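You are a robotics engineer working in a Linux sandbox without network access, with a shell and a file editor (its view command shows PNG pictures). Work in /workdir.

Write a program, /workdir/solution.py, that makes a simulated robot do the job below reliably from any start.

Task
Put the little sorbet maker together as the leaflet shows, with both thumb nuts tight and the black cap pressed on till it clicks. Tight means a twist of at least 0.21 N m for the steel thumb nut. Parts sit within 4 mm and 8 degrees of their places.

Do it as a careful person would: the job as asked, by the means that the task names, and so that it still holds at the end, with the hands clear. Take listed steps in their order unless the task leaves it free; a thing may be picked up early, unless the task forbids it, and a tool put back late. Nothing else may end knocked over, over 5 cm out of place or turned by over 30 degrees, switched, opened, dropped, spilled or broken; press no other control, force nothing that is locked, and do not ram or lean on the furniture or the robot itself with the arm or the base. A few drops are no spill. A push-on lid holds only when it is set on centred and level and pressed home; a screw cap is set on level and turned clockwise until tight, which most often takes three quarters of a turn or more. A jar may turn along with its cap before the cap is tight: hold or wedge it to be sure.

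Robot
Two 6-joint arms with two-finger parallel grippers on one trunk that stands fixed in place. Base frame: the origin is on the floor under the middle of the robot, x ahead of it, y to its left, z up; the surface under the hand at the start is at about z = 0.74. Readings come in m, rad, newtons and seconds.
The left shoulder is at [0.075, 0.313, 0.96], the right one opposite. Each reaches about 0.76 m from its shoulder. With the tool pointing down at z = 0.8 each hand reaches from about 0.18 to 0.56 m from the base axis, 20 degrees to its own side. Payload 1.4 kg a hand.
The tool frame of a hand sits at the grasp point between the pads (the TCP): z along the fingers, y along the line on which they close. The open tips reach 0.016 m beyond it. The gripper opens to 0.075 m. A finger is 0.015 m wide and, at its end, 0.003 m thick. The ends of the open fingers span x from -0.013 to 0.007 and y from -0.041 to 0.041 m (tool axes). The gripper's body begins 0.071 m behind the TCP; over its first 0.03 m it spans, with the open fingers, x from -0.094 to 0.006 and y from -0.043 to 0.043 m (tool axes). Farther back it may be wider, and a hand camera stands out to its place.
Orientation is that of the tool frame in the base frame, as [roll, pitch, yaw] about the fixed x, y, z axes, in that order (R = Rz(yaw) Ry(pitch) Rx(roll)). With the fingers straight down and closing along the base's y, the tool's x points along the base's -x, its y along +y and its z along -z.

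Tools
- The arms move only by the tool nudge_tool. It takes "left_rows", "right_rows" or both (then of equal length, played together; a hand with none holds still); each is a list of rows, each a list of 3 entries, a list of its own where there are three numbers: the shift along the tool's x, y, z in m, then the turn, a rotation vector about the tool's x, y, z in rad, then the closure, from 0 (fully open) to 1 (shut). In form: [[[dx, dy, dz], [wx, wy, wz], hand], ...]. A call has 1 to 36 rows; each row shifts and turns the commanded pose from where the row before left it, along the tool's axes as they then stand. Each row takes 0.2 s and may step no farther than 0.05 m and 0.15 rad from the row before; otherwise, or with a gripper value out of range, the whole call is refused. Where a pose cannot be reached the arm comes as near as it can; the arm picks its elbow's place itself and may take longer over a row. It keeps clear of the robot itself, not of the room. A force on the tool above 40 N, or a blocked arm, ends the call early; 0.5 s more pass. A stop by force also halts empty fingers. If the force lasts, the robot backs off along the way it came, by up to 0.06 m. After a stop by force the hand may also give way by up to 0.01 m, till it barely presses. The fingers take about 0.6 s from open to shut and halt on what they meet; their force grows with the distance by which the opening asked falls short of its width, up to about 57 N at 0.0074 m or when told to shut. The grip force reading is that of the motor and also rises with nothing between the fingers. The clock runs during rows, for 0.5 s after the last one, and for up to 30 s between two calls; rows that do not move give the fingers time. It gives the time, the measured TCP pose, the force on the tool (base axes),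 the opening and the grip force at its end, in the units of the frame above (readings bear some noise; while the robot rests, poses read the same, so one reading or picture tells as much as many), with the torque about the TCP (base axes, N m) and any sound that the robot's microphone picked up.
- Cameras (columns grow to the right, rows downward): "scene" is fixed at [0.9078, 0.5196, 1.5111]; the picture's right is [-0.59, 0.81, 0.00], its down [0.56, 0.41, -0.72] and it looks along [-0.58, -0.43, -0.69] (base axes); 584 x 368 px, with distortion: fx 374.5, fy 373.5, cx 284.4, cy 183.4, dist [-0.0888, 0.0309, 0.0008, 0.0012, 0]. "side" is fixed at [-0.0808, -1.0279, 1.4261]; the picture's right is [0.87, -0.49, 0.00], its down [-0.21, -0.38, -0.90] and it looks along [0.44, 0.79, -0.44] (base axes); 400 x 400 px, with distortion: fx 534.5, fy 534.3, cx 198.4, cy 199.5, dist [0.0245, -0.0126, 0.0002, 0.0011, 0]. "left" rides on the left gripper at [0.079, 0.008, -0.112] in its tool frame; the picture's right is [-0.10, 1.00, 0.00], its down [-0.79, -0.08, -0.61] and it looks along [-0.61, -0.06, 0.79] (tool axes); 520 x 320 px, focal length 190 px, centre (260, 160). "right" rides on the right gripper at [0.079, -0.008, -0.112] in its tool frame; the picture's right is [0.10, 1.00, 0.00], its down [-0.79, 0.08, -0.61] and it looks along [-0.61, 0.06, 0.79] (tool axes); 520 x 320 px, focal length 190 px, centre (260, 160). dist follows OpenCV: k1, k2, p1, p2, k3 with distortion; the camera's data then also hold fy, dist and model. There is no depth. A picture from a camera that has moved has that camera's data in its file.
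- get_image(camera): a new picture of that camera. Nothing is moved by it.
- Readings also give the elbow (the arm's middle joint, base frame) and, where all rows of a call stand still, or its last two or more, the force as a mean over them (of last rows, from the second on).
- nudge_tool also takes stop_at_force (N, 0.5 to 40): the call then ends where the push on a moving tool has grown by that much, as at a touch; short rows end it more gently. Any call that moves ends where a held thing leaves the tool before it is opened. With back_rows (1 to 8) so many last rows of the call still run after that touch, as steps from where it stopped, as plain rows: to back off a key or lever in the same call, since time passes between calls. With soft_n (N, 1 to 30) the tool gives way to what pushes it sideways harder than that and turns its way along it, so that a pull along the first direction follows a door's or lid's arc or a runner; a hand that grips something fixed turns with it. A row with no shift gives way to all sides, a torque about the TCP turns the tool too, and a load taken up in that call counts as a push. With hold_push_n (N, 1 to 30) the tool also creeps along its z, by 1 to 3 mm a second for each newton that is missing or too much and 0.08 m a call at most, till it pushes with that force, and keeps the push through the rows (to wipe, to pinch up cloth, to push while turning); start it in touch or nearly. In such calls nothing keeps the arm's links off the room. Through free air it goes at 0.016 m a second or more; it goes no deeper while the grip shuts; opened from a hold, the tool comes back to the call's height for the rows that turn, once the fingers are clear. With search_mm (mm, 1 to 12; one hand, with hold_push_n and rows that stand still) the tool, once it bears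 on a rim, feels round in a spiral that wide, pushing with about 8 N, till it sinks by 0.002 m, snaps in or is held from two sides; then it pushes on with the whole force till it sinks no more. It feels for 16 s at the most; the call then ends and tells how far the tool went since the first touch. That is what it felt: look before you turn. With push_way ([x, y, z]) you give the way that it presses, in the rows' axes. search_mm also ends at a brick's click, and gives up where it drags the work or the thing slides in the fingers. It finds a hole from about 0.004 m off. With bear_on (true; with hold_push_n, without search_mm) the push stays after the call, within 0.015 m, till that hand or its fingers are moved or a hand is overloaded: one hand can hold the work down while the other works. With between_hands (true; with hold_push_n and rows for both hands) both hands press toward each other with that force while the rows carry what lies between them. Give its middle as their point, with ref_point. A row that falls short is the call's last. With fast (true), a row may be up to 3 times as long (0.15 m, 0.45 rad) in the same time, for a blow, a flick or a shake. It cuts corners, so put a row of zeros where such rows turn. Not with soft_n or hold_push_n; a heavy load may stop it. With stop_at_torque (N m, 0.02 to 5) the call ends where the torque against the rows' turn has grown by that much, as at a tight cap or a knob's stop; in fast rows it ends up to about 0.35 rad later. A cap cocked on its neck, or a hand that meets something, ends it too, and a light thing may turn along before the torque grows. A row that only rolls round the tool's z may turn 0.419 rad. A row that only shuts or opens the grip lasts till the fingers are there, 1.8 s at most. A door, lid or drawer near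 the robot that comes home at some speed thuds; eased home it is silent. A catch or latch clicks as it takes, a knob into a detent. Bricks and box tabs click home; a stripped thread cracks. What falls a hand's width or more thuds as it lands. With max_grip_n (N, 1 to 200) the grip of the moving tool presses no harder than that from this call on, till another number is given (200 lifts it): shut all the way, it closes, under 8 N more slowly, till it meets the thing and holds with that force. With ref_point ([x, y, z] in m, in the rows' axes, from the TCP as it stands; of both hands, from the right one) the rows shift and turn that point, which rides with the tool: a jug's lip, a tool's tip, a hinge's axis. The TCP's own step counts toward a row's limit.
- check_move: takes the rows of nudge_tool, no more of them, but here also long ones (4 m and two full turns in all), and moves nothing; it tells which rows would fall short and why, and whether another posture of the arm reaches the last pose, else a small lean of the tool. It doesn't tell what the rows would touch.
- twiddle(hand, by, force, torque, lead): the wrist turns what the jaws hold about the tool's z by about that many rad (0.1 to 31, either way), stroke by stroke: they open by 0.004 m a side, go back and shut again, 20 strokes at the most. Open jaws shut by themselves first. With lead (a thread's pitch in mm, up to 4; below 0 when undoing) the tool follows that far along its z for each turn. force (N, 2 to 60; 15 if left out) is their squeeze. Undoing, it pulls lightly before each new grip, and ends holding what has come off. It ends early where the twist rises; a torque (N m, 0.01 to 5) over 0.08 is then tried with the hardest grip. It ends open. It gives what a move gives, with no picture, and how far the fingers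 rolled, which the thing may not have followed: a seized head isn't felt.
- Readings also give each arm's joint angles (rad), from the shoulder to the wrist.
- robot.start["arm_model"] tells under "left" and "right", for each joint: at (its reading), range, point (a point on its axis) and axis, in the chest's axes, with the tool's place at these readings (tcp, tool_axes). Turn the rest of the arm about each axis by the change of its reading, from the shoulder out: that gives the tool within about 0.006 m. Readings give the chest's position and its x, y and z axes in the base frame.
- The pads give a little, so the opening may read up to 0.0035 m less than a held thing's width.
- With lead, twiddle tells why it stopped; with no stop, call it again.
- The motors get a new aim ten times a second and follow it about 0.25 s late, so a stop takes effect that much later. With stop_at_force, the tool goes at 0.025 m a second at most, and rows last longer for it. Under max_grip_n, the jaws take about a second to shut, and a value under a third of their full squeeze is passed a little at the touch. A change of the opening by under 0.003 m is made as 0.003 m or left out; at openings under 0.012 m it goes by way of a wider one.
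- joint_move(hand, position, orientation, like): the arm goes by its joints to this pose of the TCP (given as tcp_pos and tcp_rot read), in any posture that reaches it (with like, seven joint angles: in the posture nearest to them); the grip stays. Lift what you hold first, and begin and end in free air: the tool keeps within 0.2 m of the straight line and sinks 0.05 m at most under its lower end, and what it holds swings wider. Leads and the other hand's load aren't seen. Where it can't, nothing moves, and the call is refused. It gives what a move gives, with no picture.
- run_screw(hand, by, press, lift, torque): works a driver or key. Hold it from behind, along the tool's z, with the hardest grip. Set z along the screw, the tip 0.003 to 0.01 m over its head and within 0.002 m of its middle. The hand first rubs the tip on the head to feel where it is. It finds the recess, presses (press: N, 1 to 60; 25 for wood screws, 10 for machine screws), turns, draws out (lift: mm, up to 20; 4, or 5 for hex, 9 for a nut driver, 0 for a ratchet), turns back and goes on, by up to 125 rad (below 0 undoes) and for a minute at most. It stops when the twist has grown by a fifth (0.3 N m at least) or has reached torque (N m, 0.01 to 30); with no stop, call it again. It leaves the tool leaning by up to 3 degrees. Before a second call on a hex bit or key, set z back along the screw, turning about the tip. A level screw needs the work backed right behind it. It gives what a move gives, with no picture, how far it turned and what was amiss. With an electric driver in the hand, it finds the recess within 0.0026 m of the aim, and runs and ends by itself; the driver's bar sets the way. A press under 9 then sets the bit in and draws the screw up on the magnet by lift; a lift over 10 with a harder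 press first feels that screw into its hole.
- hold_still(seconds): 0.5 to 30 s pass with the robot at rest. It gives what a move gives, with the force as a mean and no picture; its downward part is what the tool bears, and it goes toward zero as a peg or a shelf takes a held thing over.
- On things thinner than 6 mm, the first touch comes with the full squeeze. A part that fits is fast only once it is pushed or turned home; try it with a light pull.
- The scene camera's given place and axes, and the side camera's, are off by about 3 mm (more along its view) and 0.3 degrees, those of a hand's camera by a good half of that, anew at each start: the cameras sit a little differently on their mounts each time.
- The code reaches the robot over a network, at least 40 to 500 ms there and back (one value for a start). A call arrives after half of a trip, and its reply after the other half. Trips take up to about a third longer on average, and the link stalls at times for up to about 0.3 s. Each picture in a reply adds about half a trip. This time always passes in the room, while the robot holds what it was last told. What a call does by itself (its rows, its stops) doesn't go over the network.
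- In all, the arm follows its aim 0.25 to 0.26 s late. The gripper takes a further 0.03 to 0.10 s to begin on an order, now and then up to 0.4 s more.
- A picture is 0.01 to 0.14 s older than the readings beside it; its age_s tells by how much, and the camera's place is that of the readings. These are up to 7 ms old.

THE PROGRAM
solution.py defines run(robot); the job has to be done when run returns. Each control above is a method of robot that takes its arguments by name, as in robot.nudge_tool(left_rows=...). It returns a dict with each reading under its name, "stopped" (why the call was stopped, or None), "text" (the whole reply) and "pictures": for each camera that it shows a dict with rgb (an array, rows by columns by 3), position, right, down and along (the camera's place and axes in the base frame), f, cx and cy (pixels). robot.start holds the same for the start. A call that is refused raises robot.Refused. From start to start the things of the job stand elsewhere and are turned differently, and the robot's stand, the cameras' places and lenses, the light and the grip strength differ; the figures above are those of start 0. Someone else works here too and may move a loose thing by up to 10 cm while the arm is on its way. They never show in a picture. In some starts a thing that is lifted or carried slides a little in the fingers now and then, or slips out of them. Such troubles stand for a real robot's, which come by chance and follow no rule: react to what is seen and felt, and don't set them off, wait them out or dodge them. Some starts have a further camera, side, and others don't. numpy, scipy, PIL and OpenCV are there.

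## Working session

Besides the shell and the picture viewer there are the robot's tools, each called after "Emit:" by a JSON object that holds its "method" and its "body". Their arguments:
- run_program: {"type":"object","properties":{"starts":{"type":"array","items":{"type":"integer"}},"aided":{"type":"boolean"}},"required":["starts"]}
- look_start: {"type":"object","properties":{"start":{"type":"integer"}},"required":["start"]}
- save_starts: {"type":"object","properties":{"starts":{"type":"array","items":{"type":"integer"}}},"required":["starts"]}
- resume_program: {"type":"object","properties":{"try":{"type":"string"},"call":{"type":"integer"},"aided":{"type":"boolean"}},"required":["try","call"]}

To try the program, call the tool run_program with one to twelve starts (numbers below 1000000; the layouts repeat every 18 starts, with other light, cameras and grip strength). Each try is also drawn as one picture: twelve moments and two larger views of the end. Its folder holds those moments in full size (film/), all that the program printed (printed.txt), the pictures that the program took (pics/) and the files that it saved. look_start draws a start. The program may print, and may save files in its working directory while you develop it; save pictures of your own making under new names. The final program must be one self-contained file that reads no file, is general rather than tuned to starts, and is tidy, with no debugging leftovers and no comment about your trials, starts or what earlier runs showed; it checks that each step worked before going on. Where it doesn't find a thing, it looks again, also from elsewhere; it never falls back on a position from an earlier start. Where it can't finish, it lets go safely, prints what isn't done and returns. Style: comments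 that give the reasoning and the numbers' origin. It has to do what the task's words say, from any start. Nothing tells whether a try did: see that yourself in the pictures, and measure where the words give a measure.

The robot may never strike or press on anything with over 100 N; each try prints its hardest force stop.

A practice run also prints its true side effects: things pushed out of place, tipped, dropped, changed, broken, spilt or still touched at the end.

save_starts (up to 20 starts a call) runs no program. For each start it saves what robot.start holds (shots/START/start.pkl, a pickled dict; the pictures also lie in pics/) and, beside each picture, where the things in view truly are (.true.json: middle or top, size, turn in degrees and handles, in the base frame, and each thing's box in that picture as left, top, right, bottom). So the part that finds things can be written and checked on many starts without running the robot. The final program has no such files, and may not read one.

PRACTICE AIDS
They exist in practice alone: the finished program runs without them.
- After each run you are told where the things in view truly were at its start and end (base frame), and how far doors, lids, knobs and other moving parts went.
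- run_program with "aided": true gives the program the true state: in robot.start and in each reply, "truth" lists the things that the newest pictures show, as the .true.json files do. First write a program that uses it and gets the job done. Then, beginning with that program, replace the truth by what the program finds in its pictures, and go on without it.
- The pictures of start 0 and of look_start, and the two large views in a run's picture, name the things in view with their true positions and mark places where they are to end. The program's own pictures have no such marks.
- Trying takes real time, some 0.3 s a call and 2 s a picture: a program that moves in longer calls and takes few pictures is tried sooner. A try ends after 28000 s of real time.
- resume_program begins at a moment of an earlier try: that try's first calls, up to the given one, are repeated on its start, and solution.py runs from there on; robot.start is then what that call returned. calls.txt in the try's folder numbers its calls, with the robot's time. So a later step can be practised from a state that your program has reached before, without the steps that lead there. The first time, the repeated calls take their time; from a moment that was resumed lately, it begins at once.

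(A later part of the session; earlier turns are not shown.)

```bash
cd /workdir; for s in 181 182 183 184 185 186 187 188; do echo "$s: $(cat runs/046_start$s/printed.txt)"; done; d=runs/046_start181; ls $d/pics | grep png | wc -l; ls $d/pics | grep png | tail -90 | tr '\n' ' '; echo; awk 'NR>=440' $d/calls.txt | awk '{printf "%s:%s:%s  ", $1,$2,substr($4,1,5)}'; echo; ls $d/film
```

```text
181: Stopped: the cap is nowhere to be seen. Not done: the cap pressed on.
182: 
183: 
184: 
185: 
186: 
187: 
188: 
150
237_left.png 238_right.png 242_left.png 245_left.png 254_left.png 256_left.png 260_left.png 262_left.png 265_left.png 271_left.png 276_left.png 277_right.png 279_left.png 280_right.png 297_left.png 298_right.png 303_left.png 306_left.png 353_left.png 356_left.png 363_left.png 367_left.png 368_right.png 370_left.png 371_right.png 393_left.png 394_right.png 399_right.png 402_right.png 500_left.png 503_left.png 510_left.png 514_left.png 515_right.png 517_left.png 518_right.png 534_left.png 535_right.png 540_left.png 543_left.png 551_left.png 555_left.png 556_right.png 558_left.png 559_right.png 575_left.png 576_right.png 594_left.png 595_right.png 600_right.png 603_right.png 610_left.png 612_left.png 618_right.png 622_left.png 625_left.png 629_right.png 632_right.png 637_left.png 640_left.png 645_right.png 647_right.png 649_right.png 653_left.png 659_right.png 662_right.png 667_left.png 670_left.png 676_right.png 678_right.png 681_right.png 683_right.png 685_right.png 688_right.png 690_right.png 693_right.png 695_right.png 697_right.png 702_left.png 704_left.png 706_left.png 708_left.png 710_left.png 712_left.png 716_right.png 719_right.png 721_right.png 723_right.png 725_right.png 729_right.png 
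440:1300.4:nudge  441:1302.2:nudge  442:1304.1:nudge  443:1311.2:nudge  444:1312.4:joint  445:1316.3:nudge  446:1316.8:get_i  447:1320.0:nudge  448:1321.2:joint  449:1321.7:get_i  450:1324.4:nudge  451:1327.1:nudge  452:1328.5:nudge  453:1329.9:nudge  454:1332.2:nudge  455:1338.2:nudge  456:1338.7:get_i  457:1342.3:nudge  458:1343.4:joint  459:1350.4:nudge  460:1350.9:get_i  461:1351.6:get_i  462:1355.3:nudge  463:1355.8:get_i  464:1356.5:get_i  465:1360.0:nudge  466:1362.3:nudge  467:1364.5:nudge  468:1366.7:nudge  469:1368.9:nudge  470:1371.0:nudge  471:1373.1:nudge  472:1375.4:nudge  473:1377.6:nudge  474:1379.4:nudge  475:1381.0:nudge  476:1382.7:nudge  477:1384.4:nudge  478:1386.6:nudge  479:1387.0:get_i  480:1387.8:get_i  481:1395.4:nudge  482:1396.6:joint  483:1405.1:nudge  484:1407.9:nudge  485:1408.4:get_i  486:1411.4:nudge  487:1412.6:joint  488:1413.0:get_i  489:1415.8:nudge  490:1417.5:nudge  491:1418.8:nudge  492:1421.2:nudge  493:1430.3:nudge  494:1437.8:nudge  495:1438.2:get_i  496:1441.3:nudge  497:1442.5:joint  498:1451.0:nudge  499:1451.4:get_i  500:1452.1:get_i  501:1455.7:nudge  502:1456.1:get_i  503:1456.8:get_i  504:1460.2:nudge  505:1462.3:nudge  506:1464.5:nudge  507:1466.6:nudge  508:1468.7:nudge  509:1470.8:nudge  510:1472.6:nudge  511:1480.8:nudge  512:1486.5:nudge  513:1487.9:nudge  514:1489.3:nudge  515:1490.8:nudge  516:1492.8:nudge  517:1494.3:nudge  518:1497.3:nudge  519:1497.7:get_i  520:1498.5:get_i  521:1501.8:nudge  522:1504.0:nudge  523:1506.2:nudge  524:1508.3:nudge  525:1510.4:nudge  526:1512.1:nudge  527:1520.3:nudge  528:1526.1:nudge  529:1527.5:nudge  530:1528.8:nudge  531:1530.4:nudge  532:1532.4:nudge  533:1534.0:nudge  534:1535.3:nudge  535:1536.9:nudge  536:1538.8:nudge  537:1539.3:get_i  538:1540.0:get_i  539:1549.9:nudge  540:1551.1:nudge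  541:1552.2:joint  542:1555.8:nudge  543:1556.2:get_i  544:1558.4:nudge  545:1559.6:joint  546:1560.1:get_i  547:1561.6:nudge  548:1563.1:nudge  549:1564.3:nudge  550:1571.3:nudge  551:1572.5:joint  552:1581.5:nudge  553:1581.9:get_i  554:1587.4:nudge  555:1587.8:get_i  556:1596.6:nudge  557:1597.9:nudge  558:1599.0:joint  559:1606.1:nudge  560:1606.5:get_i  561:1617.4:nudge  562:1618.5:joint  563:1625.2:nudge  564:1625.7:get_i  565:1634.4:nudge  566:1637.2:nudge  567:1637.7:get_i  568:1645.6:nudge  569:1646.7:joint  570:1654.5:nudge  571:1654.9:get_i  572:1663.8:nudge  573:1667.9:nudge  574:1668.4:get_i  575:1686.4:nudge  576:1687.6:joint  577:1696.2:nudge  578:1696.7:get_i  579:1705.2:nudge  580:1706.6:nudge  581:1707.0:get_i  582:1715.0:nudge  583:1716.2:joint  584:1724.4:nudge  585:1726.5:nudge  586:1727.0:get_i  587:1735.6:nudge  588:1736.0:get_i  589:1743.9:nudge  590:1744.4:get_i  591:1768.0:nudge  592:1769.2:joint  593:1778.4:nudge  594:1778.9:get_i  595:1787.7:nudge  596:1788.8:joint  597:1797.1:nudge  598:1800.1:nudge  599:1800.5:get_i  600:1809.3:nudge  601:1810.4:nudge  602:1810.9:get_i  603:1842.1:nudge  604:1843.2:joint  605:1852.6:nudge  606:1854.1:nudge  607:1854.5:get_i  608:1863.2:nudge  609:1864.6:nudge  610:1865.0:get_i  611:1871.2:nudge  612:1872.3:joint  613:1880.7:nudge  614:1882.5:nudge  615:1882.9:get_i  616:1890.8:nudge  617:1891.2:get_i  618:1899.8:nudge  619:1902.4:nudge  620:1902.9:get_i  621:1909.6:nudge  622:1910.0:get_i  623:1915.6:nudge  624:1916.0:get_i  625:1924.7:nudge  626:1927.0:nudge  627:1927.5:get_i  628:1933.3:nudge  629:1933.7:get_i  630:1942.4:nudge  631:1946.2:nudge  632:1946.7:get_i  633:1953.9:nudge  634:1954.3:get_i  635:1961.5:nudge  636:1962.0:get_i  637:1996.2:nudge  638:1997.3:joint  639:2004.4:nudge  640:2004.9:get_i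  641:2012.4:nudge  642:2012.9:get_i  643:2019.1:nudge  644:2019.6:get_i  645:2027.0:nudge  646:2027.5:get_i  647:2036.0:nudge  648:2036.5:get_i  649:2041.9:nudge  650:2042.3:get_i  651:2050.9:nudge  652:2052.0:joint  653:2060.3:nudge  654:2060.8:get_i  655:2069.5:nudge  656:2070.6:nudge  657:2071.1:get_i  658:2077.8:nudge  659:2078.3:get_i  660:2084.6:nudge  661:2085.1:get_i  662:2093.5:nudge  663:2094.0:get_i  664:2102.7:nudge  665:2104.2:nudge  666:2104.7:get_i  667:2141.2:nudge  668:2142.3:joint  
00_0s.png
01_59s.png
02_104s.png
03_210s.png
04_346s.png
05_480s.png
06_753s.png
07_989s.png
08_1221s.png
09_1520s.png
10_1788s.png
11_2143s.png
```

View /workdir/runs/046_start181/film.png

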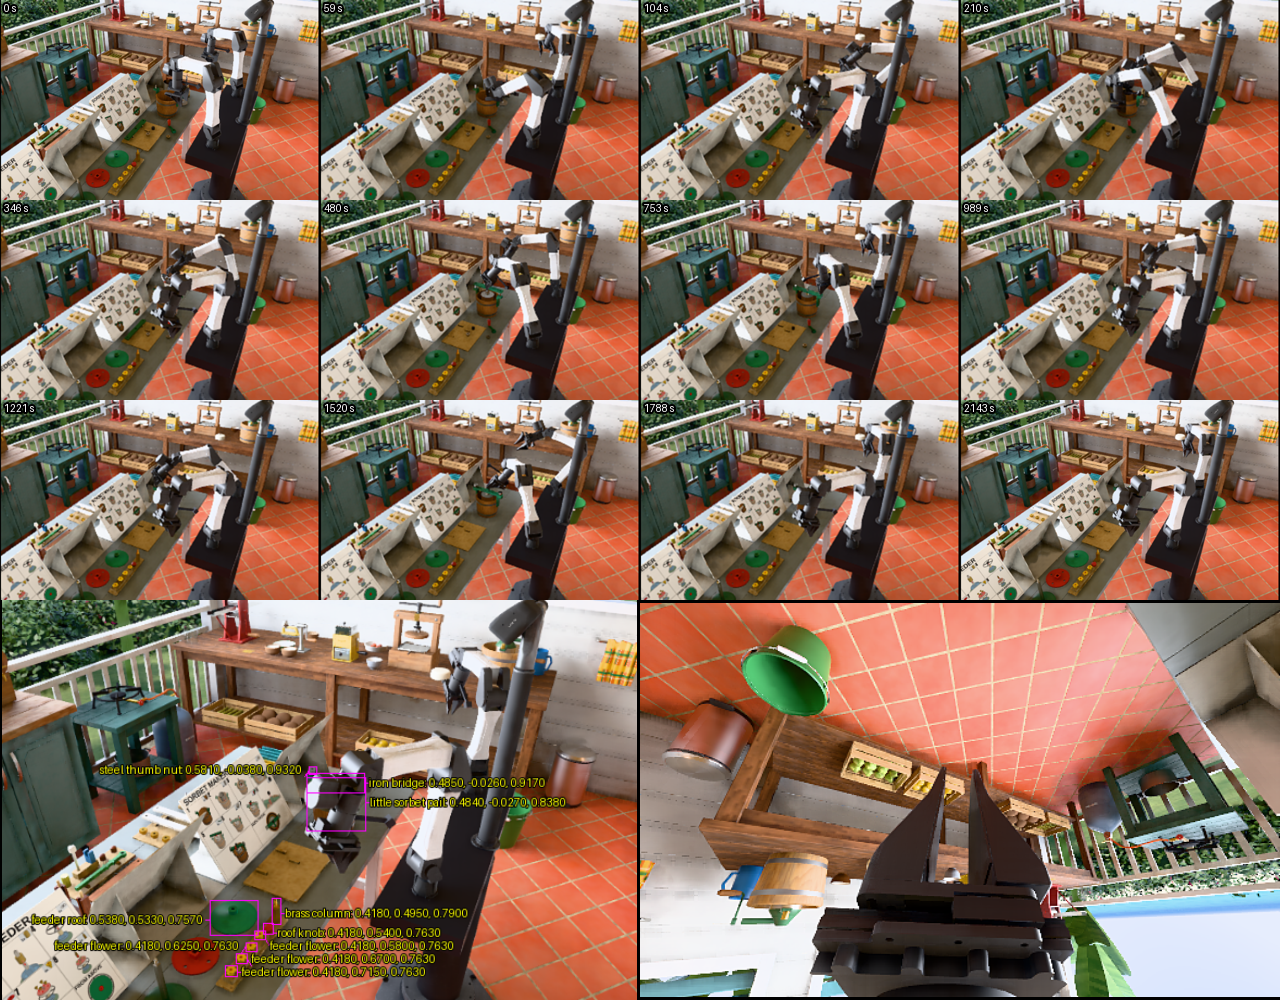

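```bash
cd /workdir && python3 - <<'E'
import cv2,numpy as np
d='runs/046_start181/pics/'
names='514_left 515_right 517_left 518_right 534_left 535_right 555_left 556_right 558_left 559_right 575_left 576_right 594_left 595_right 600_right 603_right'.split()
T=[]
for n in names:
    im=cv2.imread(d+n+'.png')
    c=im[60:260,140:380] if 'left' in n else im[40:240,140:380]
    c=cv2.resize(c,None,fx=1.6,fy=1.6,interpolation=cv2.INTER_CUBIC)
    cv2.putText(c,n,(4,16),0,0.55,(0,255,255),2)
    T.append(c)
cv2.imwrite('tmp/m181.png',np.vstack([np.hstack(T[i:i+4]) for i in range(0,16,4)]))
E
grep -n "def place" solution.py; sed -n '/    def place/,/    def screw/p' solution.py; sed -n '/    def snapped/,/    def square_up/p' solution.py
```

```text
456:    def place(self, rest):
2470:    def place(self, move, step):
    def place(self, rest):
        """Set the camera's pose from the calibration and a small rest beyond it."""
        self.frames = self.arm.true_frames(self.q, self.play)
        self.camera = moved(self.frames[6] @ self.arm.mount(), rest)
        self.tool = self.camera @ inv(self.arm.mount())

    def set_camera(self, camera):
        self.rest = difference(camera, self.frames[6] @ self.arm.mount())
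        self.place(self.rest)

    def by_errors(self):
        """Derivative of the camera's pose by the arm's calibration unknowns."""
        position, R = self.camera[:3, 3], self.tool[:3, :3]
        joints = jacobian(self.frames, position)
        foot = carried(position - SHOULDER[self.arm.side])
        return np.hstack([joints, joints * gravity_torque(self.frames), foot, np.kron(np.eye(2), R)])

    def project(self, points):
        """Pixels and depths of points in the base frame."""
        c = (points - self.camera[:3, 3]) @ self.camera[:3, :3]
        return c[..., :2] / np.maximum(c[..., 2:], 1e-3) * self.f + self.centre, c[..., 2]

    def rays(self, pixels):
        c = np.concatenate([(pixels - self.centre) / self.f, np.ones(pixels.shape[:-1] + (1,))], -1)
        return unit(c @ self.camera[:3, :3].T)

    def by_point(self, points):
        """Derivative of the pixels by the points: shape (n, 2, 3)."""
        R = self.camera[:3, :3]
        c = (points - self.camera[:3, 3]) @ R
        z = np.maximum(c[:, 2], 1e-3)[:, None, None]
        return self.f / z * (R.T[None, :2] - c[:, :2, None] / z * R[:, 2])

    def free_mask(self, margin):
        """Nonzero where the hand's own gripper does not cover the picture."""
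        mask = np.full(self.rgb.shape[:2], 255, np.uint8)
        for corners in gripper_corners(self.opening):
            pixels = self.project(apply(self.tool, corners))[0]
            cv2.fillConvexPoly(mask, cv2.convexHull(np.round(pixels).astype(np.int32)), 0)
        mask[280:, 150:370] = 0     # the wrist behind the body
        return cv2.erode(mask, cv2.getStructuringElement(cv2.MORPH_ELLIPSE, (2 * margin + 1,) * 2))


def find_features(view):
    sift = cv2.SIFT_create(1500, contrastThreshold=0.02, enable_precise_upscale=True)
    keys, codes = sift.detectAndCompute(cv2.cvtColor(view.rgb, cv2.COLOR_RGB2GRAY), view.free_mask(9))
    return np.array([key.pt for key in keys]), np.sqrt(codes / codes.sum(1, keepdims=True))


def match_features(a, b, features_a, features_b, gate):
    """Index pairs of like features whose rays pass each other within gate (rad)."""
    (pixels_a, codes_a), (pixels_b, codes_b) = features_a, features_b
    rays_a, rays_b = a.rays(pixels_a), b.rays(pixels_b)
    base = unit(b.camera[:3, 3] - a.camera[:3, 3])
    possible = ((np.abs(unit(np.cross(base, rays_a)) @ rays_b.T) < gate) & (rays_a @ rays_b.T > 0.5)
                & ((rays_a @ base)[:, None] - rays_b @ base > -gate))
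    cost = np.where(possible, 2 - 2 * codes_a @ codes_b.T, 4)
    best, second = np.partition(cost, 1, axis=1)[:, :2].T
    partner = cost.argmin(1)
    i = np.flatnonzero((best < 0.64 * second) & (best < 0.22) & (cost.argmin(0)[partner] == np.arange(len(cost))))
    j = partner[i]
    if gate > 0.05:
        # While the poses are still degrees off, the pairs must agree among themselves.
        if len(i) < 15:
            return i[:0], j[:0]
        _, agree = cv2.findEssentialMat((pixels_a[i] - a.centre) / a.f, (pixels_b[j] - b.centre) / b.f, np.eye(3),
                                        cv2.USAC_ACCURATE, 0.999, 0.8 / a.f)
        keep = agree[:, 0] > 0 if agree is not None and agree.sum() >= 12 else np.zeros(len(i), bool)
        i, j = i[keep], j[keep]
    return i, j


def feature_tracks(views, features, gate):
    """Features that show the same point: view index, point index and pixel of each."""
    starts = np.cumsum([0] + [len(pixels) for pixels, _ in features])
    links = [np.zeros((0, 2), int)]
    for m, n in itertools.combinations(range(len(views)), 2):
        if views[m].camera[:3, 2] @ views[n].camera[:3, 2] > 0.4:
            i, j = match_features(views[m], views[n], features[m], features[n], gate)
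            links.append(np.c_[i + starts[m], j + starts[n]])
    links = np.vstack(links)
    graph = sparse.coo_matrix((np.ones(len(links)), links.T), shape=(starts[-1],) * 2)
    count, point = connected_components(graph, directed=False)
    view = np.repeat(np.arange(len(views)), np.diff(starts))
    size = np.bincount(point)
    distinct = np.bincount(np.unique(point * len(views) + view) // len(views), minlength=count)
    keep = (size[point] >= 2) & (distinct[point] == size[point])
    return view[keep], np.unique(point[keep], return_inverse=True)[1], np.vstack([f[0] for f in features])[keep]


def feature_equations(views, tracks, scale):
    """Normal equations for the cameras' poses, the points triangulated and taken out."""
    view, point, pixels = tracks
    count = point.max() + 1
    origin = np.array([v.camera[:3, 3] for v in views])[view]

    def per_point(values):
        total = np.zeros((count,) + values.shape[1:])
        np.add.at(total, point, values)
        return total

    rays, miss, by_point = np.zeros((len(view), 3)), np.zeros((len(view), 2)), np.zeros((len(view), 2, 3))
    for k, v in enumerate(views):
        rays[view == k] = v.rays(pixels[view == k])
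    across = np.eye(3) - rays[:, :, None] * rays[:, None]
    points = np.linalg.solve(per_point(across) + 1e-7 * np.eye(3), per_point(across @ origin[..., None]))[..., 0]
    depth = np.zeros(len(view))
    for repeat in range(3):
        for k, v in enumerate(views):
            own = view == k
            seen, depth[own] = v.project(points[point[own]])
            miss[own], by_point[own] = seen - pixels[own], v.by_point(points[point[own]])
        in_front = per_point(1.0 * ((depth < 0.08) | (depth > 20)))[point] == 0
        weight = in_front / (1 + (miss ** 2).sum(1) / scale ** 2) ** 2 / 0.3 ** 2
        weighted = np.swapaxes(by_point, 1, 2) * weight[:, None, None]
        spread = np.linalg.inv(per_point(weighted @ by_point) + 0.01 * np.eye(3))
        step = -(spread @ per_point(weighted @ miss[..., None]))[..., 0]
        if repeat < 2:
            points += step
    miss += (by_point @ step[point][..., None])[..., 0]
    by_camera = np.concatenate([-by_point, np.cross(by_point, (points[point] - origin)[:, None])], 2)
    weighted = np.swapaxes(by_camera, 1, 2) * weight[:, None, None]
    coupling = np.zeros((len(views), 6, count, 3))
    coupling[view, :, point, :] = weighted @ by_point
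    coupling = coupling.reshape(-1, count, 3)
    H = -np.einsum("apj,pjk->apk", coupling, spread).reshape(len(coupling), -1) @ coupling.reshape(len(coupling), -1).T
    g = np.zeros(6 * len(views))
    for k in range(len(views)):
        own, block = view == k, slice(6 * k, 6 * k + 6)
        H[block, block] += (weighted[own] @ by_camera[own]).sum(0)
        g[block] = (weighted[own] @ miss[own][..., None]).sum(0)[:, 0]
    return H, g


# The spread of a body's pose when it stands on the table.
STANDING = np.array([0.05, 0.05, 0.5 * MM, 0.003, 0.003, 0.5])


def adjust(arms, views, H, g, bodies=()):
    """One step of the arms' error models, from normal equations for the cameras and for bodies on the table."""
    size, count = len(ERROR_MEAN) * len(arms), len(views)
    A = np.hstack([np.zeros((len(g), size)), np.eye(len(g))])
    for k, view in enumerate(views):
        first = len(ERROR_MEAN) * arms.index(view.arm)
        A[6 * k:6 * k + 6, first:first + len(ERROR_MEAN)] = view.by_errors()
    standing = [difference(b.pose, upright([*b.position[:2], TABLE], heading(b.pose))) for b in bodies]
    off = np.concatenate([arm.errors - ERROR_MEAN for arm in arms] + [view.rest for view in views] + standing)
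    stiffness = np.concatenate([ERROR_SPREAD] * len(arms) + [VIEW_SPREAD] * count + [STANDING] * len(bodies)) ** -2
    step = -np.linalg.solve(A.T @ H @ A + np.diag(stiffness), A.T @ g + stiffness * off)
    for arm, change in zip(arms, np.split(step[:size], len(arms))):
        arm.errors = arm.errors + change
    changes = step[size:].reshape(-1, 6)
    for view, change in zip(views, changes):
        view.rest = view.rest + change
        view.place(view.rest)
    for body, change in zip(bodies, changes[count:]):
        body.pose = moved(body.pose, change)


def calibrate(arms, views):
    """Fit both arms' error models to the features that the pictures share; returns these."""
    for arm in arms:
        arm.skew = np.mean([view.skew for view in views if view.arm is arm], 0)
    for view in views:
        view.q = view.arm.angles(view.reading)
        view.place(view.rest)
    features = [find_features(view) for view in views]
    # The first matches allow for the 6 degrees by which the readings may be off.
    for gate, scales in ((0.14, (8, 6, 4, 3, 2, 1.5, 1, 1)), (0.008, (1, 0.8, 0.8, 0.8))):
        tracks = feature_tracks(views, features, gate)
        if len(tracks[0]) < 50:
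            raise Trouble("the pictures show too little to calibrate the arms")
        for scale in scales:
            adjust(arms, views, *feature_equations(views, tracks, scale))
    return tracks


def level(arms, views, tracks, bodies):
    """Calibrate on, with bodies that stand on the table; that also makes the table level, at its nominal height."""
    for reach in (2, 1.5, 1, 1):
        # The shapes are a few tenths of a millimetre off all over, so their many edges count less.
        H, g = (0.03 * part for part in edge_equations(views, bodies, (), reach))
        by_features, pull = feature_equations(views, tracks, 0.8)
        H[:len(pull), :len(pull)] += by_features
        g[:len(pull)] += pull
        adjust(arms, views, H, g, bodies)


# ----------------------------------------------------------------------------
# Shapes: the edges that a picture should show of a thing, and what it hides.
# ----------------------------------------------------------------------------
class Shape:
    """A thing made of turned and prismatic pieces; sizes are given in mm."""

    def __init__(self, name, spacing=1.5, folds=0):
        self.name, self.spacing = name, spacing * MM
        self.folds = folds      # how often it looks the same in a full turn; 0 if it is round
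        self.points, self.tangents, self.hull = np.zeros((3, 0, 3))     # its sharp edges, and all its extremes
        self.walls, self.discs, self.bends, self.blocks, self.pinches, self.spots = [], [], [], [], [], {}

    def add(self, points, tangents):
        self.points = np.vstack([self.points, points])
        self.tangents = np.vstack([self.tangents, np.broadcast_to(tangents, points.shape)])
        return self.cover(points)

    def cover(self, points):
        self.hull = np.vstack([self.hull, points])
        self.low, self.high = self.hull.min(0), self.hull.max(0)
        self.middle, self.size = (self.low + self.high) / 2, norm(self.high - self.low)
        return self

    def shares(self, length):
        n = max(2, round(length / self.spacing))
        return (np.arange(n) + 0.5) / n

    def edge(self, a, b):
        a, b = np.array(a) * MM, np.array(b) * MM
        return self.add(a + np.outer(self.shares(norm(b - a)), b - a), unit(b - a))

    def outline(self, corners, z):
        for a, b in zip(corners, np.roll(corners, -1, 0)):
            self.edge([*a, z], [*b, z])
        return self

    def ring(self, radius, z, at):
        """Points on a level circle, and their outward directions."""
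        angle = 2 * np.pi * self.shares(2 * np.pi * radius * MM)
        out = np.c_[np.cos(angle), np.sin(angle), 0 * angle]
        return (radius * out + [*at, z]) * MM, out

    def circle(self, radius, z, at=(0, 0)):
        points, out = self.ring(radius, z, at)
        return self.add(points, np.cross(EZ, out))

    def turned(self, profile, at=(0, 0), smooth=()):
        """A piece turned about z from (radius, z) points; smooth ones show only where they are its outline."""
        for i, (radius, z) in enumerate(profile):
            points, out = self.ring(radius, z, at)
            self.cover(points)
            if radius > 0 and i not in smooth:
                self.add(points, np.cross(EZ, out))
            elif radius > 0 and 0 < i < len(profile) - 1:
                normals = [dz * out - dr * EZ for dr, dz in np.diff(profile[i - 1:i + 2], axis=0)]
                self.bends.append((points, np.cross(EZ, out), np.array(normals)))
        for (r0, z0), (r1, z1) in itertools.pairwise(np.array(profile) * MM):
            (self.discs if z0 == z1 else self.walls).append((np.array([*at, 0]) * MM, r0, z0, r1, z1))
        return self

    def prism(self, corners, z0, z1):
        self.outline(corners, z0).outline(corners, z1)
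        for corner in corners:
            self.edge([*corner, z0], [*corner, z1])
        return self.block(np.array([[*corner, z] for corner in corners for z in (z0, z1)]) * MM)

    def box(self, x, y, z):
        return self.prism(rectangle(x, y), *z)

    def block(self, corners):
        """A convex piece (m) that hides things but adds no edges."""
        self.blocks.append(np.unique(ConvexHull(corners).equations.round(6), axis=0))
        return self.cover(corners)

    def slab(self, x, y, z):
        return self.block(np.array(list(itertools.product(x, y, z))) * MM)

    def paint(self, tint, spots):
        """Spots inside the thing that show this tint from every side."""
        self.spots[tint] = np.array(spots) * MM
        return self

    def skin(self):
        """Points about a centimetre apart on the edges and round walls."""
        ring = np.array([[np.cos(a), np.sin(a), 0] for a in np.arange(0, 360, 15) * DEG])
        points = np.vstack([self.points] + [at + (r0 + (r1 - r0) * s) * ring + (z0 + (z1 - z0) * s) * EZ
                                            for at, r0, z0, r1, z1 in self.walls for s in np.linspace(0, 1, 10)])
        return points[np.unique(np.floor(points / 0.012), axis=0, return_index=True)[1]]

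    def pinch(self, centre, axes, width, cost=0.0):
        """A place to grip: its middle, the lines on which the fingers may close there, and its width."""
        for axis in np.atleast_2d(axes):
            self.pinches.append((np.array(centre) * MM, axis, width * MM, cost))
        return self

    def edges_from(self, eye):
        """Sharp edges and the outlines of round walls as seen from eye (own frame)."""
        points, tangents = [self.points], [self.tangents]
        for ring, along, normals in self.bends:
            outline = (normals * (eye - ring)).sum(2).prod(0) < 0
            points.append(ring[outline])
            tangents.append(along[outline])
        for at, r0, z0, r1, z1 in self.walls:
            x, y, z = eye - at
            share = (r0 + (r1 - r0) * (z - z0) / (z1 - z0)) / np.hypot(x, y)
            if z1 > z0 and abs(share) < 1:
                for angle in np.arctan2(y, x) + np.arccos(share) * np.array([-1, 1]):
< truncated lines 298-1795 >
...arm.reach(hand(height)))
        arm.resync()
        near, far.spread = self.look(arm), 2.5 * VIEW_SPREAD
        self.sighted([near], body.base or body)
        self.sighted([far, near], body)
        for _ in range(3):
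            self.arrive(arm, hand(height - 0.016), up * 0.02)
            if norm(difference(arm.pose, arm.target)[:3]) < max(0.3 * (move.opening - move.width) - MM, 2 * MM):
                break
        arm.run(arm.straight(hand(0), 0.006))
        miss = difference(hand(0), arm.pose)[:3]
        if norm(miss) > 1.5 * MM:
            arm.run(arm.straight(shift(np.clip(0.7 * miss, -0.003, 0.003)) @ arm.target, 0.001))

    def take(self, move, step):
        """Close the fingers on a part and lift it."""
        arm, body = move.arm, move.body
        self.reach_for(move)
        arm.play_rows(arm.finger_rows(0), max_grip_n=200)
        off = difference(inv(arm.pose) @ body.pose @ move.hand, np.eye(4))
        if not max(move.width - 0.006, EMPTY) < arm.opening < move.width + 0.004:
            body.lost = True
            raise Trouble(f"the fingers closed to {arm.opening / MM:.0f} mm on the {body.shape.name}")
        # The pads centre and square the part, so only what the hand is off along them remains.
        grip = moved(np.eye(4), off * [1, 0, 1, 0, 1, 0]) @ inv(move.hand)
        if body.shape is NUT:
            grip = grip @ spin(2, wrap(np.arctan2(grip[1, 1], grip[1, 0]) + FLAT / 2 * (arm.opening > ON_FLATS), FLAT))
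        arm.held, arm.grip, arm.first_grip, self.taken = body, grip, grip, body.pose
        arm.load = np.r_[apply(grip, body.shape.middle), step.mass]
        self.lift(arm, shift(0, 0, self.lift_for(body, step)) @ arm.target)

    def lift(self, arm, T):
        """Raise the hand straight to T; a part that does not come along with some newtons is let go."""
        arm.run(arm.straight(T, 0.006))
        if arm.pose[2, 3] < T[2, 3] - 0.012:
            body = self.release(arm, arm.opening + SLACK)
            body.lost = True
            raise Trouble(f"the {body.shape.name} is stuck")

    def release(self, arm, opening):
        """Let go of the held part and raise the fingers clear of it; returns the part."""
        body = arm.held
        body.pose = arm.pose @ arm.grip
        arm.held, arm.load = None, NO_LOAD
        arm.freeze()
        arm.play_rows(arm.rows([arm.goal]) + arm.finger_rows(opening))
        arm.withdraw(way_in(body, arm.target) * hover_height(body, arm.target))
        return body

    def set_down(self, move):
        """Put the held part on the table."""
        arm, body = move.arm, move.body
        self.park(self.other(arm))
        self.travel(arm, arm.reach(shift(0, 0, LIFT) @ move.goal @ inv(arm.grip)))
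        arm.run(arm.straight(shift(0, 0, -0.003) @ move.goal @ inv(arm.grip), 0.004))
        self.release(arm, move.opening)
        # A part that does not stand may have rolled or fallen over, and is looked for anew.
        body.pose, body.lost = move.goal, tilt(move.goal) > 20 * DEG
        if not body.lost:
            self.sighted([self.look(arm)], body)

    # ---- Measuring a part against the pail, with both hands' cameras ----
    def loosen(self, body, expected, spread):
        """The bodies for a fit: body, the pail about where it is, and its contents where they sit in it."""
        pail = self.part(PAIL)
        pail.expected, pail.spread = upright(pail.position, heading(pail.pose)), [0.002] * 3 + [0.003, 0.003, 0.01]
        body.expected, body.spread = expected, spread
        return [body, *self.assembled]

    def bring_observer(self, fitting):
        """Put the other hand's camera where it best tells how the held part lies to what it has to meet."""
        arm, step, observer = fitting.arm, fitting.step, self.other(fitting.arm)
        shape, height, _ = max(step.entries, key=lambda entry: entry[2])
        places = (shape, height + HOVER), (PAIL, step.top), (PAIL, step.height)
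        postures = [arm.reach(fitting.hand(*place)) for place in places]
        others = self.but(arm.held, *self.assembled)
        own, hand = self.imagine(arm, postures[0]), arm_as_body(arm)
        own.blockers, hand.pose = [], own.tool
        bodies = self.loosen(Body(step.shape, own.tool @ arm.grip), own.tool @ arm.grip, [0.003] * 3 + [0.04] * 3)
        # How the probes shift against the target when the cameras and the bodies move; height matters less.
        probes, target = apply(bodies[0].pose, step.probes), bodies.index(self.part(shape))
        J = np.zeros((len(probes), 2 + len(bodies), 3, 6))
        for k, sign in ((0, 1), (target, -1)):
            J[:, 2 + k] = [sign * carried(probe - bodies[k].position)[:3] * [[1], [1], [0.4]] for probe in probes]
        J = J.swapaxes(1, 2).reshape(3 * len(probes), -1)
        centre, room = probes.mean(0), self.room(observer, postures=[arm.q, *postures])
        options = [view for view in self.lookouts(observer, centre, room, 140, 0.45)
                   if unit(view.camera[:3, 3] - centre)[2] > 0.15][:60]
        if not options:
            raise Trouble(f"the {observer.side} hand finds no place to watch from")
        options[0].spread = LOOSE_VIEW
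        known = prior_equations([own, options[0]], bodies, np.zeros((2, 6)))[0]
        index = np.r_[0:6, 12:len(known)]
        known[np.ix_(index, index)] += 0.03 * edge_equations([own], bodies, others, 1)[0]

        def doubt(view):
            view.blockers, H = [hand], known.copy()
            H[6:, 6:] += 0.03 * edge_equations([view], bodies, others, 1)[0]
            return np.trace(J @ np.linalg.solve(H, J.T))

        best = min(options, key=doubt)
        self.travel(observer, best.q)

    def watch(self, arm):
        """Pictures of the pail from both hands; the working hand's camera sets the frame."""
        own = self.look(arm)
        self.sighted([own], self.part(PAIL))
        side = self.look(self.other(arm))
        register(side, self.assembled, self.but(*self.assembled))
        return [own, side]

    def measure(self, views, body, expected, lean, guesses):
        """Fit a part together with the pail and its contents; returns the guess that fits clearly better, if any."""
        pail, others = self.part(PAIL), self.but(body, *self.assembled)
        views[1].spread = 2 * VIEW_SPREAD
        better = reconsider(views, body, guesses, self.assembled + others)
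        if better is not None:
            body.pose = expected = better
        views[1].spread = LOOSE_VIEW
        bodies = self.loosen(body, expected, [0.002] * 3 + [lean] * 3)
        fit(views, bodies, others, trust=0.1)
        if pail.score < 0.38:
            pail.lost = True
            raise Trouble("the pail is not where it was")
        return better

    def measure_held(self, arm):
        """See how the part sits in the fingers, in which it may have slid."""
        views, body = self.watch(arm), arm.held
        tool, hand = views[0].tool, inv(arm.grip)
        if body.shape is DASHER and arm.opening < 10 * MM and hand[2, 3] < 165 * MM:
            # It has slid from its round shaft, which reads 11 mm, down to its square, which the pads turn flat.
            twist = wrap(np.arctan2(hand[1, 1], hand[0, 1]), 90 * DEG)
            arm.grip = arm.first_grip = arm.grip @ upright((hand[2, 3] - 175 * MM) * EZ, twist)
        # A small part's lean hardly shows, so it is taken to change less.
        lean = 0.012 if body.shape in (NUT, CAP, LID) else 0.02
        # A long slide is followed up in several goes.
        for _ in range(3):
            slid = self.measure(views, body, tool @ arm.first_grip, lean, tool @ slides(body.shape) @ arm.grip)
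            arm.grip = inv(tool) @ body.pose
            if slid is not None:
                arm.first_grip = inv(tool) @ slid
            if body.score > 0.65:
                return
        if body.seen > 40 and misfit(body):
            # It has swung far round; a rough pose is enough to set it down by and take it anew.
            others, turns = self.but(body), spin(1, np.arange(-75, 76, 3) * DEG)
            shifts = grid(0.2 * body.shape.size * (EX + EZ), MM) @ tool[:3, :3].T
            guess, _ = search(views, body.shape, tool @ turns @ arm.grip, shifts, others)
            swung = reconsider(views, body, guess[None], others)
            arm.grip = arm.first_grip = arm.grip if swung is None else inv(tool) @ swung
            raise Trouble(f"the {body.shape.name} has slid too far in the fingers")

    def check_seat(self, fitting, body):
        """See that a part that was let go sits right."""
        step, views = fitting.step, self.watch(fitting.arm)
        if step.pinned:
            body.pose = make_pose(fitting.at(PAIL, step.height)[:3, 3], body.pose[:3, :3])
        x, y, yaw = grid([step.play + MM] * 2 + [0.005 * (body.shape.folds > 0)], 0.5 * MM).T
        guesses = shift(np.c_[x, y, 0 * x]) @ fitting.at(PAIL, step.height) @ spin(2, yaw * (30 if step.keyed else 100))
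        self.measure(views, body, body.pose, 0.04, guesses)
        body.lost = body.score < 0.35
        if body.lost or not self.adopt(body, step):
            body.lost = body.score < 0.5 or step.pinned
            raise Trouble(f"the {body.shape.name} does not sit right")

    def adopt(self, body, step):
        """Tells if a part is in its seat; if so, it is from now on fitted as riding on the pail."""
        rest = inv(self.part(PAIL).pose) @ body.pose
        miss = min((difference(rest, seat) for seat in step.seats), key=lambda miss: norm(miss[3:]))
        off, lean = norm(miss[:2]), norm(miss[3:] * [1, 1, step.keyed])
        # What is round a pin cannot be off it, however it seems to sit. Another part that has caught on
        # something is 7 mm high at the least; the crank sags by 4 degrees.
        if not (off < 0.008 and -0.011 < miss[2] < 0.0045 and lean < 25 * DEG if step.pinned
                else off < step.play + 0.003 and abs(miss[2]) < 0.0035 and lean < 7.5 * DEG):
            return False
        position = step.seats[0, :3, 3] + np.r_[miss[:2], 0] * step.play / max(off, step.play)
        if body.shape is NUT and miss[2] < -0.003:      # it has been screwed on already
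            position[2] = max(rest[2, 3], BRIDGE_TOP * MM)
        body.expected = make_pose(position, rest[:3, :3]) if body.shape is CRANK else upright(position, heading(rest))
        lean = 0.015 if body.shape is CRANK else 0.002
        body.base, body.spread = self.part(PAIL), [0.3 * MM + 0.25 * step.play] * 2 + [0.4 * MM, lean, lean, 0.02]
        body.pose, self.seated[step] = body.base.pose @ body.expected, body
        self.assembled.append(body)
        # What goes over the dasher's shaft pulls it to within a millimetre of its own middle.
        if body.shape in (LID, BRIDGE, CRANK):
            dasher, middle = self.part(DASHER), apply(body.expected, HUB * EZ)[:2]
            dasher.expected = upright(np.r_[middle, FLOOR[DASHER] * MM], heading(dasher.expected))
            dasher.spread = [0.7 * MM] * 2 + dasher.spread[2:]
        return True

    # ---- Fitting a part ----
    def enter(self, fitting, shape, height, play):
        """Bring the held part past one entry; tells if that worked."""
        arm = fitting.arm
        if fitting.above(shape, height) > 0.025:
            arm.run(arm.straight(fitting.hand(shape, height + HOVER + 0.012)))
        if not play:
            if fitting.step.entries[0][:2] == (shape, height):
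                self.arrive(arm, fitting.hand(shape, height + HOVER), 0.012 * EZ)
            return fitting.sink(shape, height) or fitting.feel_for(shape, height)
        for _ in range(2):
            self.arrive(arm, fitting.hand(shape, height + HOVER), 0.012 * EZ)
            self.measure_held(arm)
            fitting.trim(shape, height, 0.5 * play)
            went_in = fitting.dip(shape, height) or fitting.feel_for(shape, height)
            if fitting.on_pin() if fitting.step.pinned else went_in:
                return True
        return False

    def seat(self, fitting):
        """Bring the held part through all entries onto its seat; tells if that worked."""
        if not all(self.enter(fitting, *entry) for entry in fitting.step.entries):
            return False
        if fitting.lower() or fitting.step.pinned:
            return True
        # It may only seem to be high, having slid in the fingers; or it may need a wiggle.
        self.measure_held(fitting.arm)
        if fitting.above(PAIL, fitting.step.height) > 0.0035:
            fitting.rub(PAIL, fitting.step.height)
        return fitting.lower()

    def place(self, move, step):
        """Carry the held part over its place, lower it into it, let go and check it."""
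        arm, fitting = move.arm, Fitting(self, move, step)
        self.park(self.other(arm))
        self.approach(arm, arm.reach(fitting.hand(PAIL, step.top)), fitting.pail)
        self.go(arm, arm.reach(fitting.hand(PAIL, step.top)))
        arm.resync()
        for _ in range(2):
            self.bring_observer(fitting)
            self.measure_held(arm)
            if self.seat(fitting):
                return self.check_seat(fitting, self.release(arm, move.width + SLACK))
            self.lift(arm, fitting.hand(PAIL, step.top))
        raise Trouble(f"the {step.shape.name} does not go in")

    def screw(self, step):
    def snapped(self):
        return any(word in sound for arm in self.arms for sound in arm.sounds for word in ("snap", "click"))

    def press(self, cap):
        """Push the cap down with shut fingers, harder and harder, till it snaps on."""
        move = plan_press(self.arms, self.full_room, cap)
        if not move.arm:
            raise DeadEnd("neither hand can press on the cap")
        self.reach_for(move)
        arm, force, stopped = move.arm, 0, None
        arm.run(arm.straight(shift(0, 0, -0.006) @ arm.target, 0.002))
        arm.freeze()
        arm.load, touch = np.r_[fingertip(arm.pose), 0], arm.pose

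        def slipped():
            # The arm's flex shifts the readings by 0.45 mm a newton; more than that is a slip.
            return norm(difference(arm.pose, touch)[:3]) > (6 + 0.5 * force) * MM

        # The force grows slowly to what the arm can keep up; a stiffer cap then gets one short shove.
        for forces in np.linspace(0, move.force, 33)[1:].reshape(8, 4):
            stopped, force = arm.follow([arm.goal] * 4, np.outer(forces, -EZ)), forces[-1]
            if stopped or self.snapped() or slipped():
                break
        else:
            force, self.shove = self.shove, min(self.shove + SHOVE_STEP, HARDEST_SHOVE)
            stopped = arm.shove(-force * EZ)
        cap.lost = slipped() and not self.snapped()
        if not stopped:
            arm.run([arm.goal] * 6, np.outer(force * np.linspace(0.8, 0, 6), -EZ))
        arm.withdraw(LIFT * EZ)
        if not self.snapped():
            raise Trouble("the cap has not clicked")

    def square_up(self):
```

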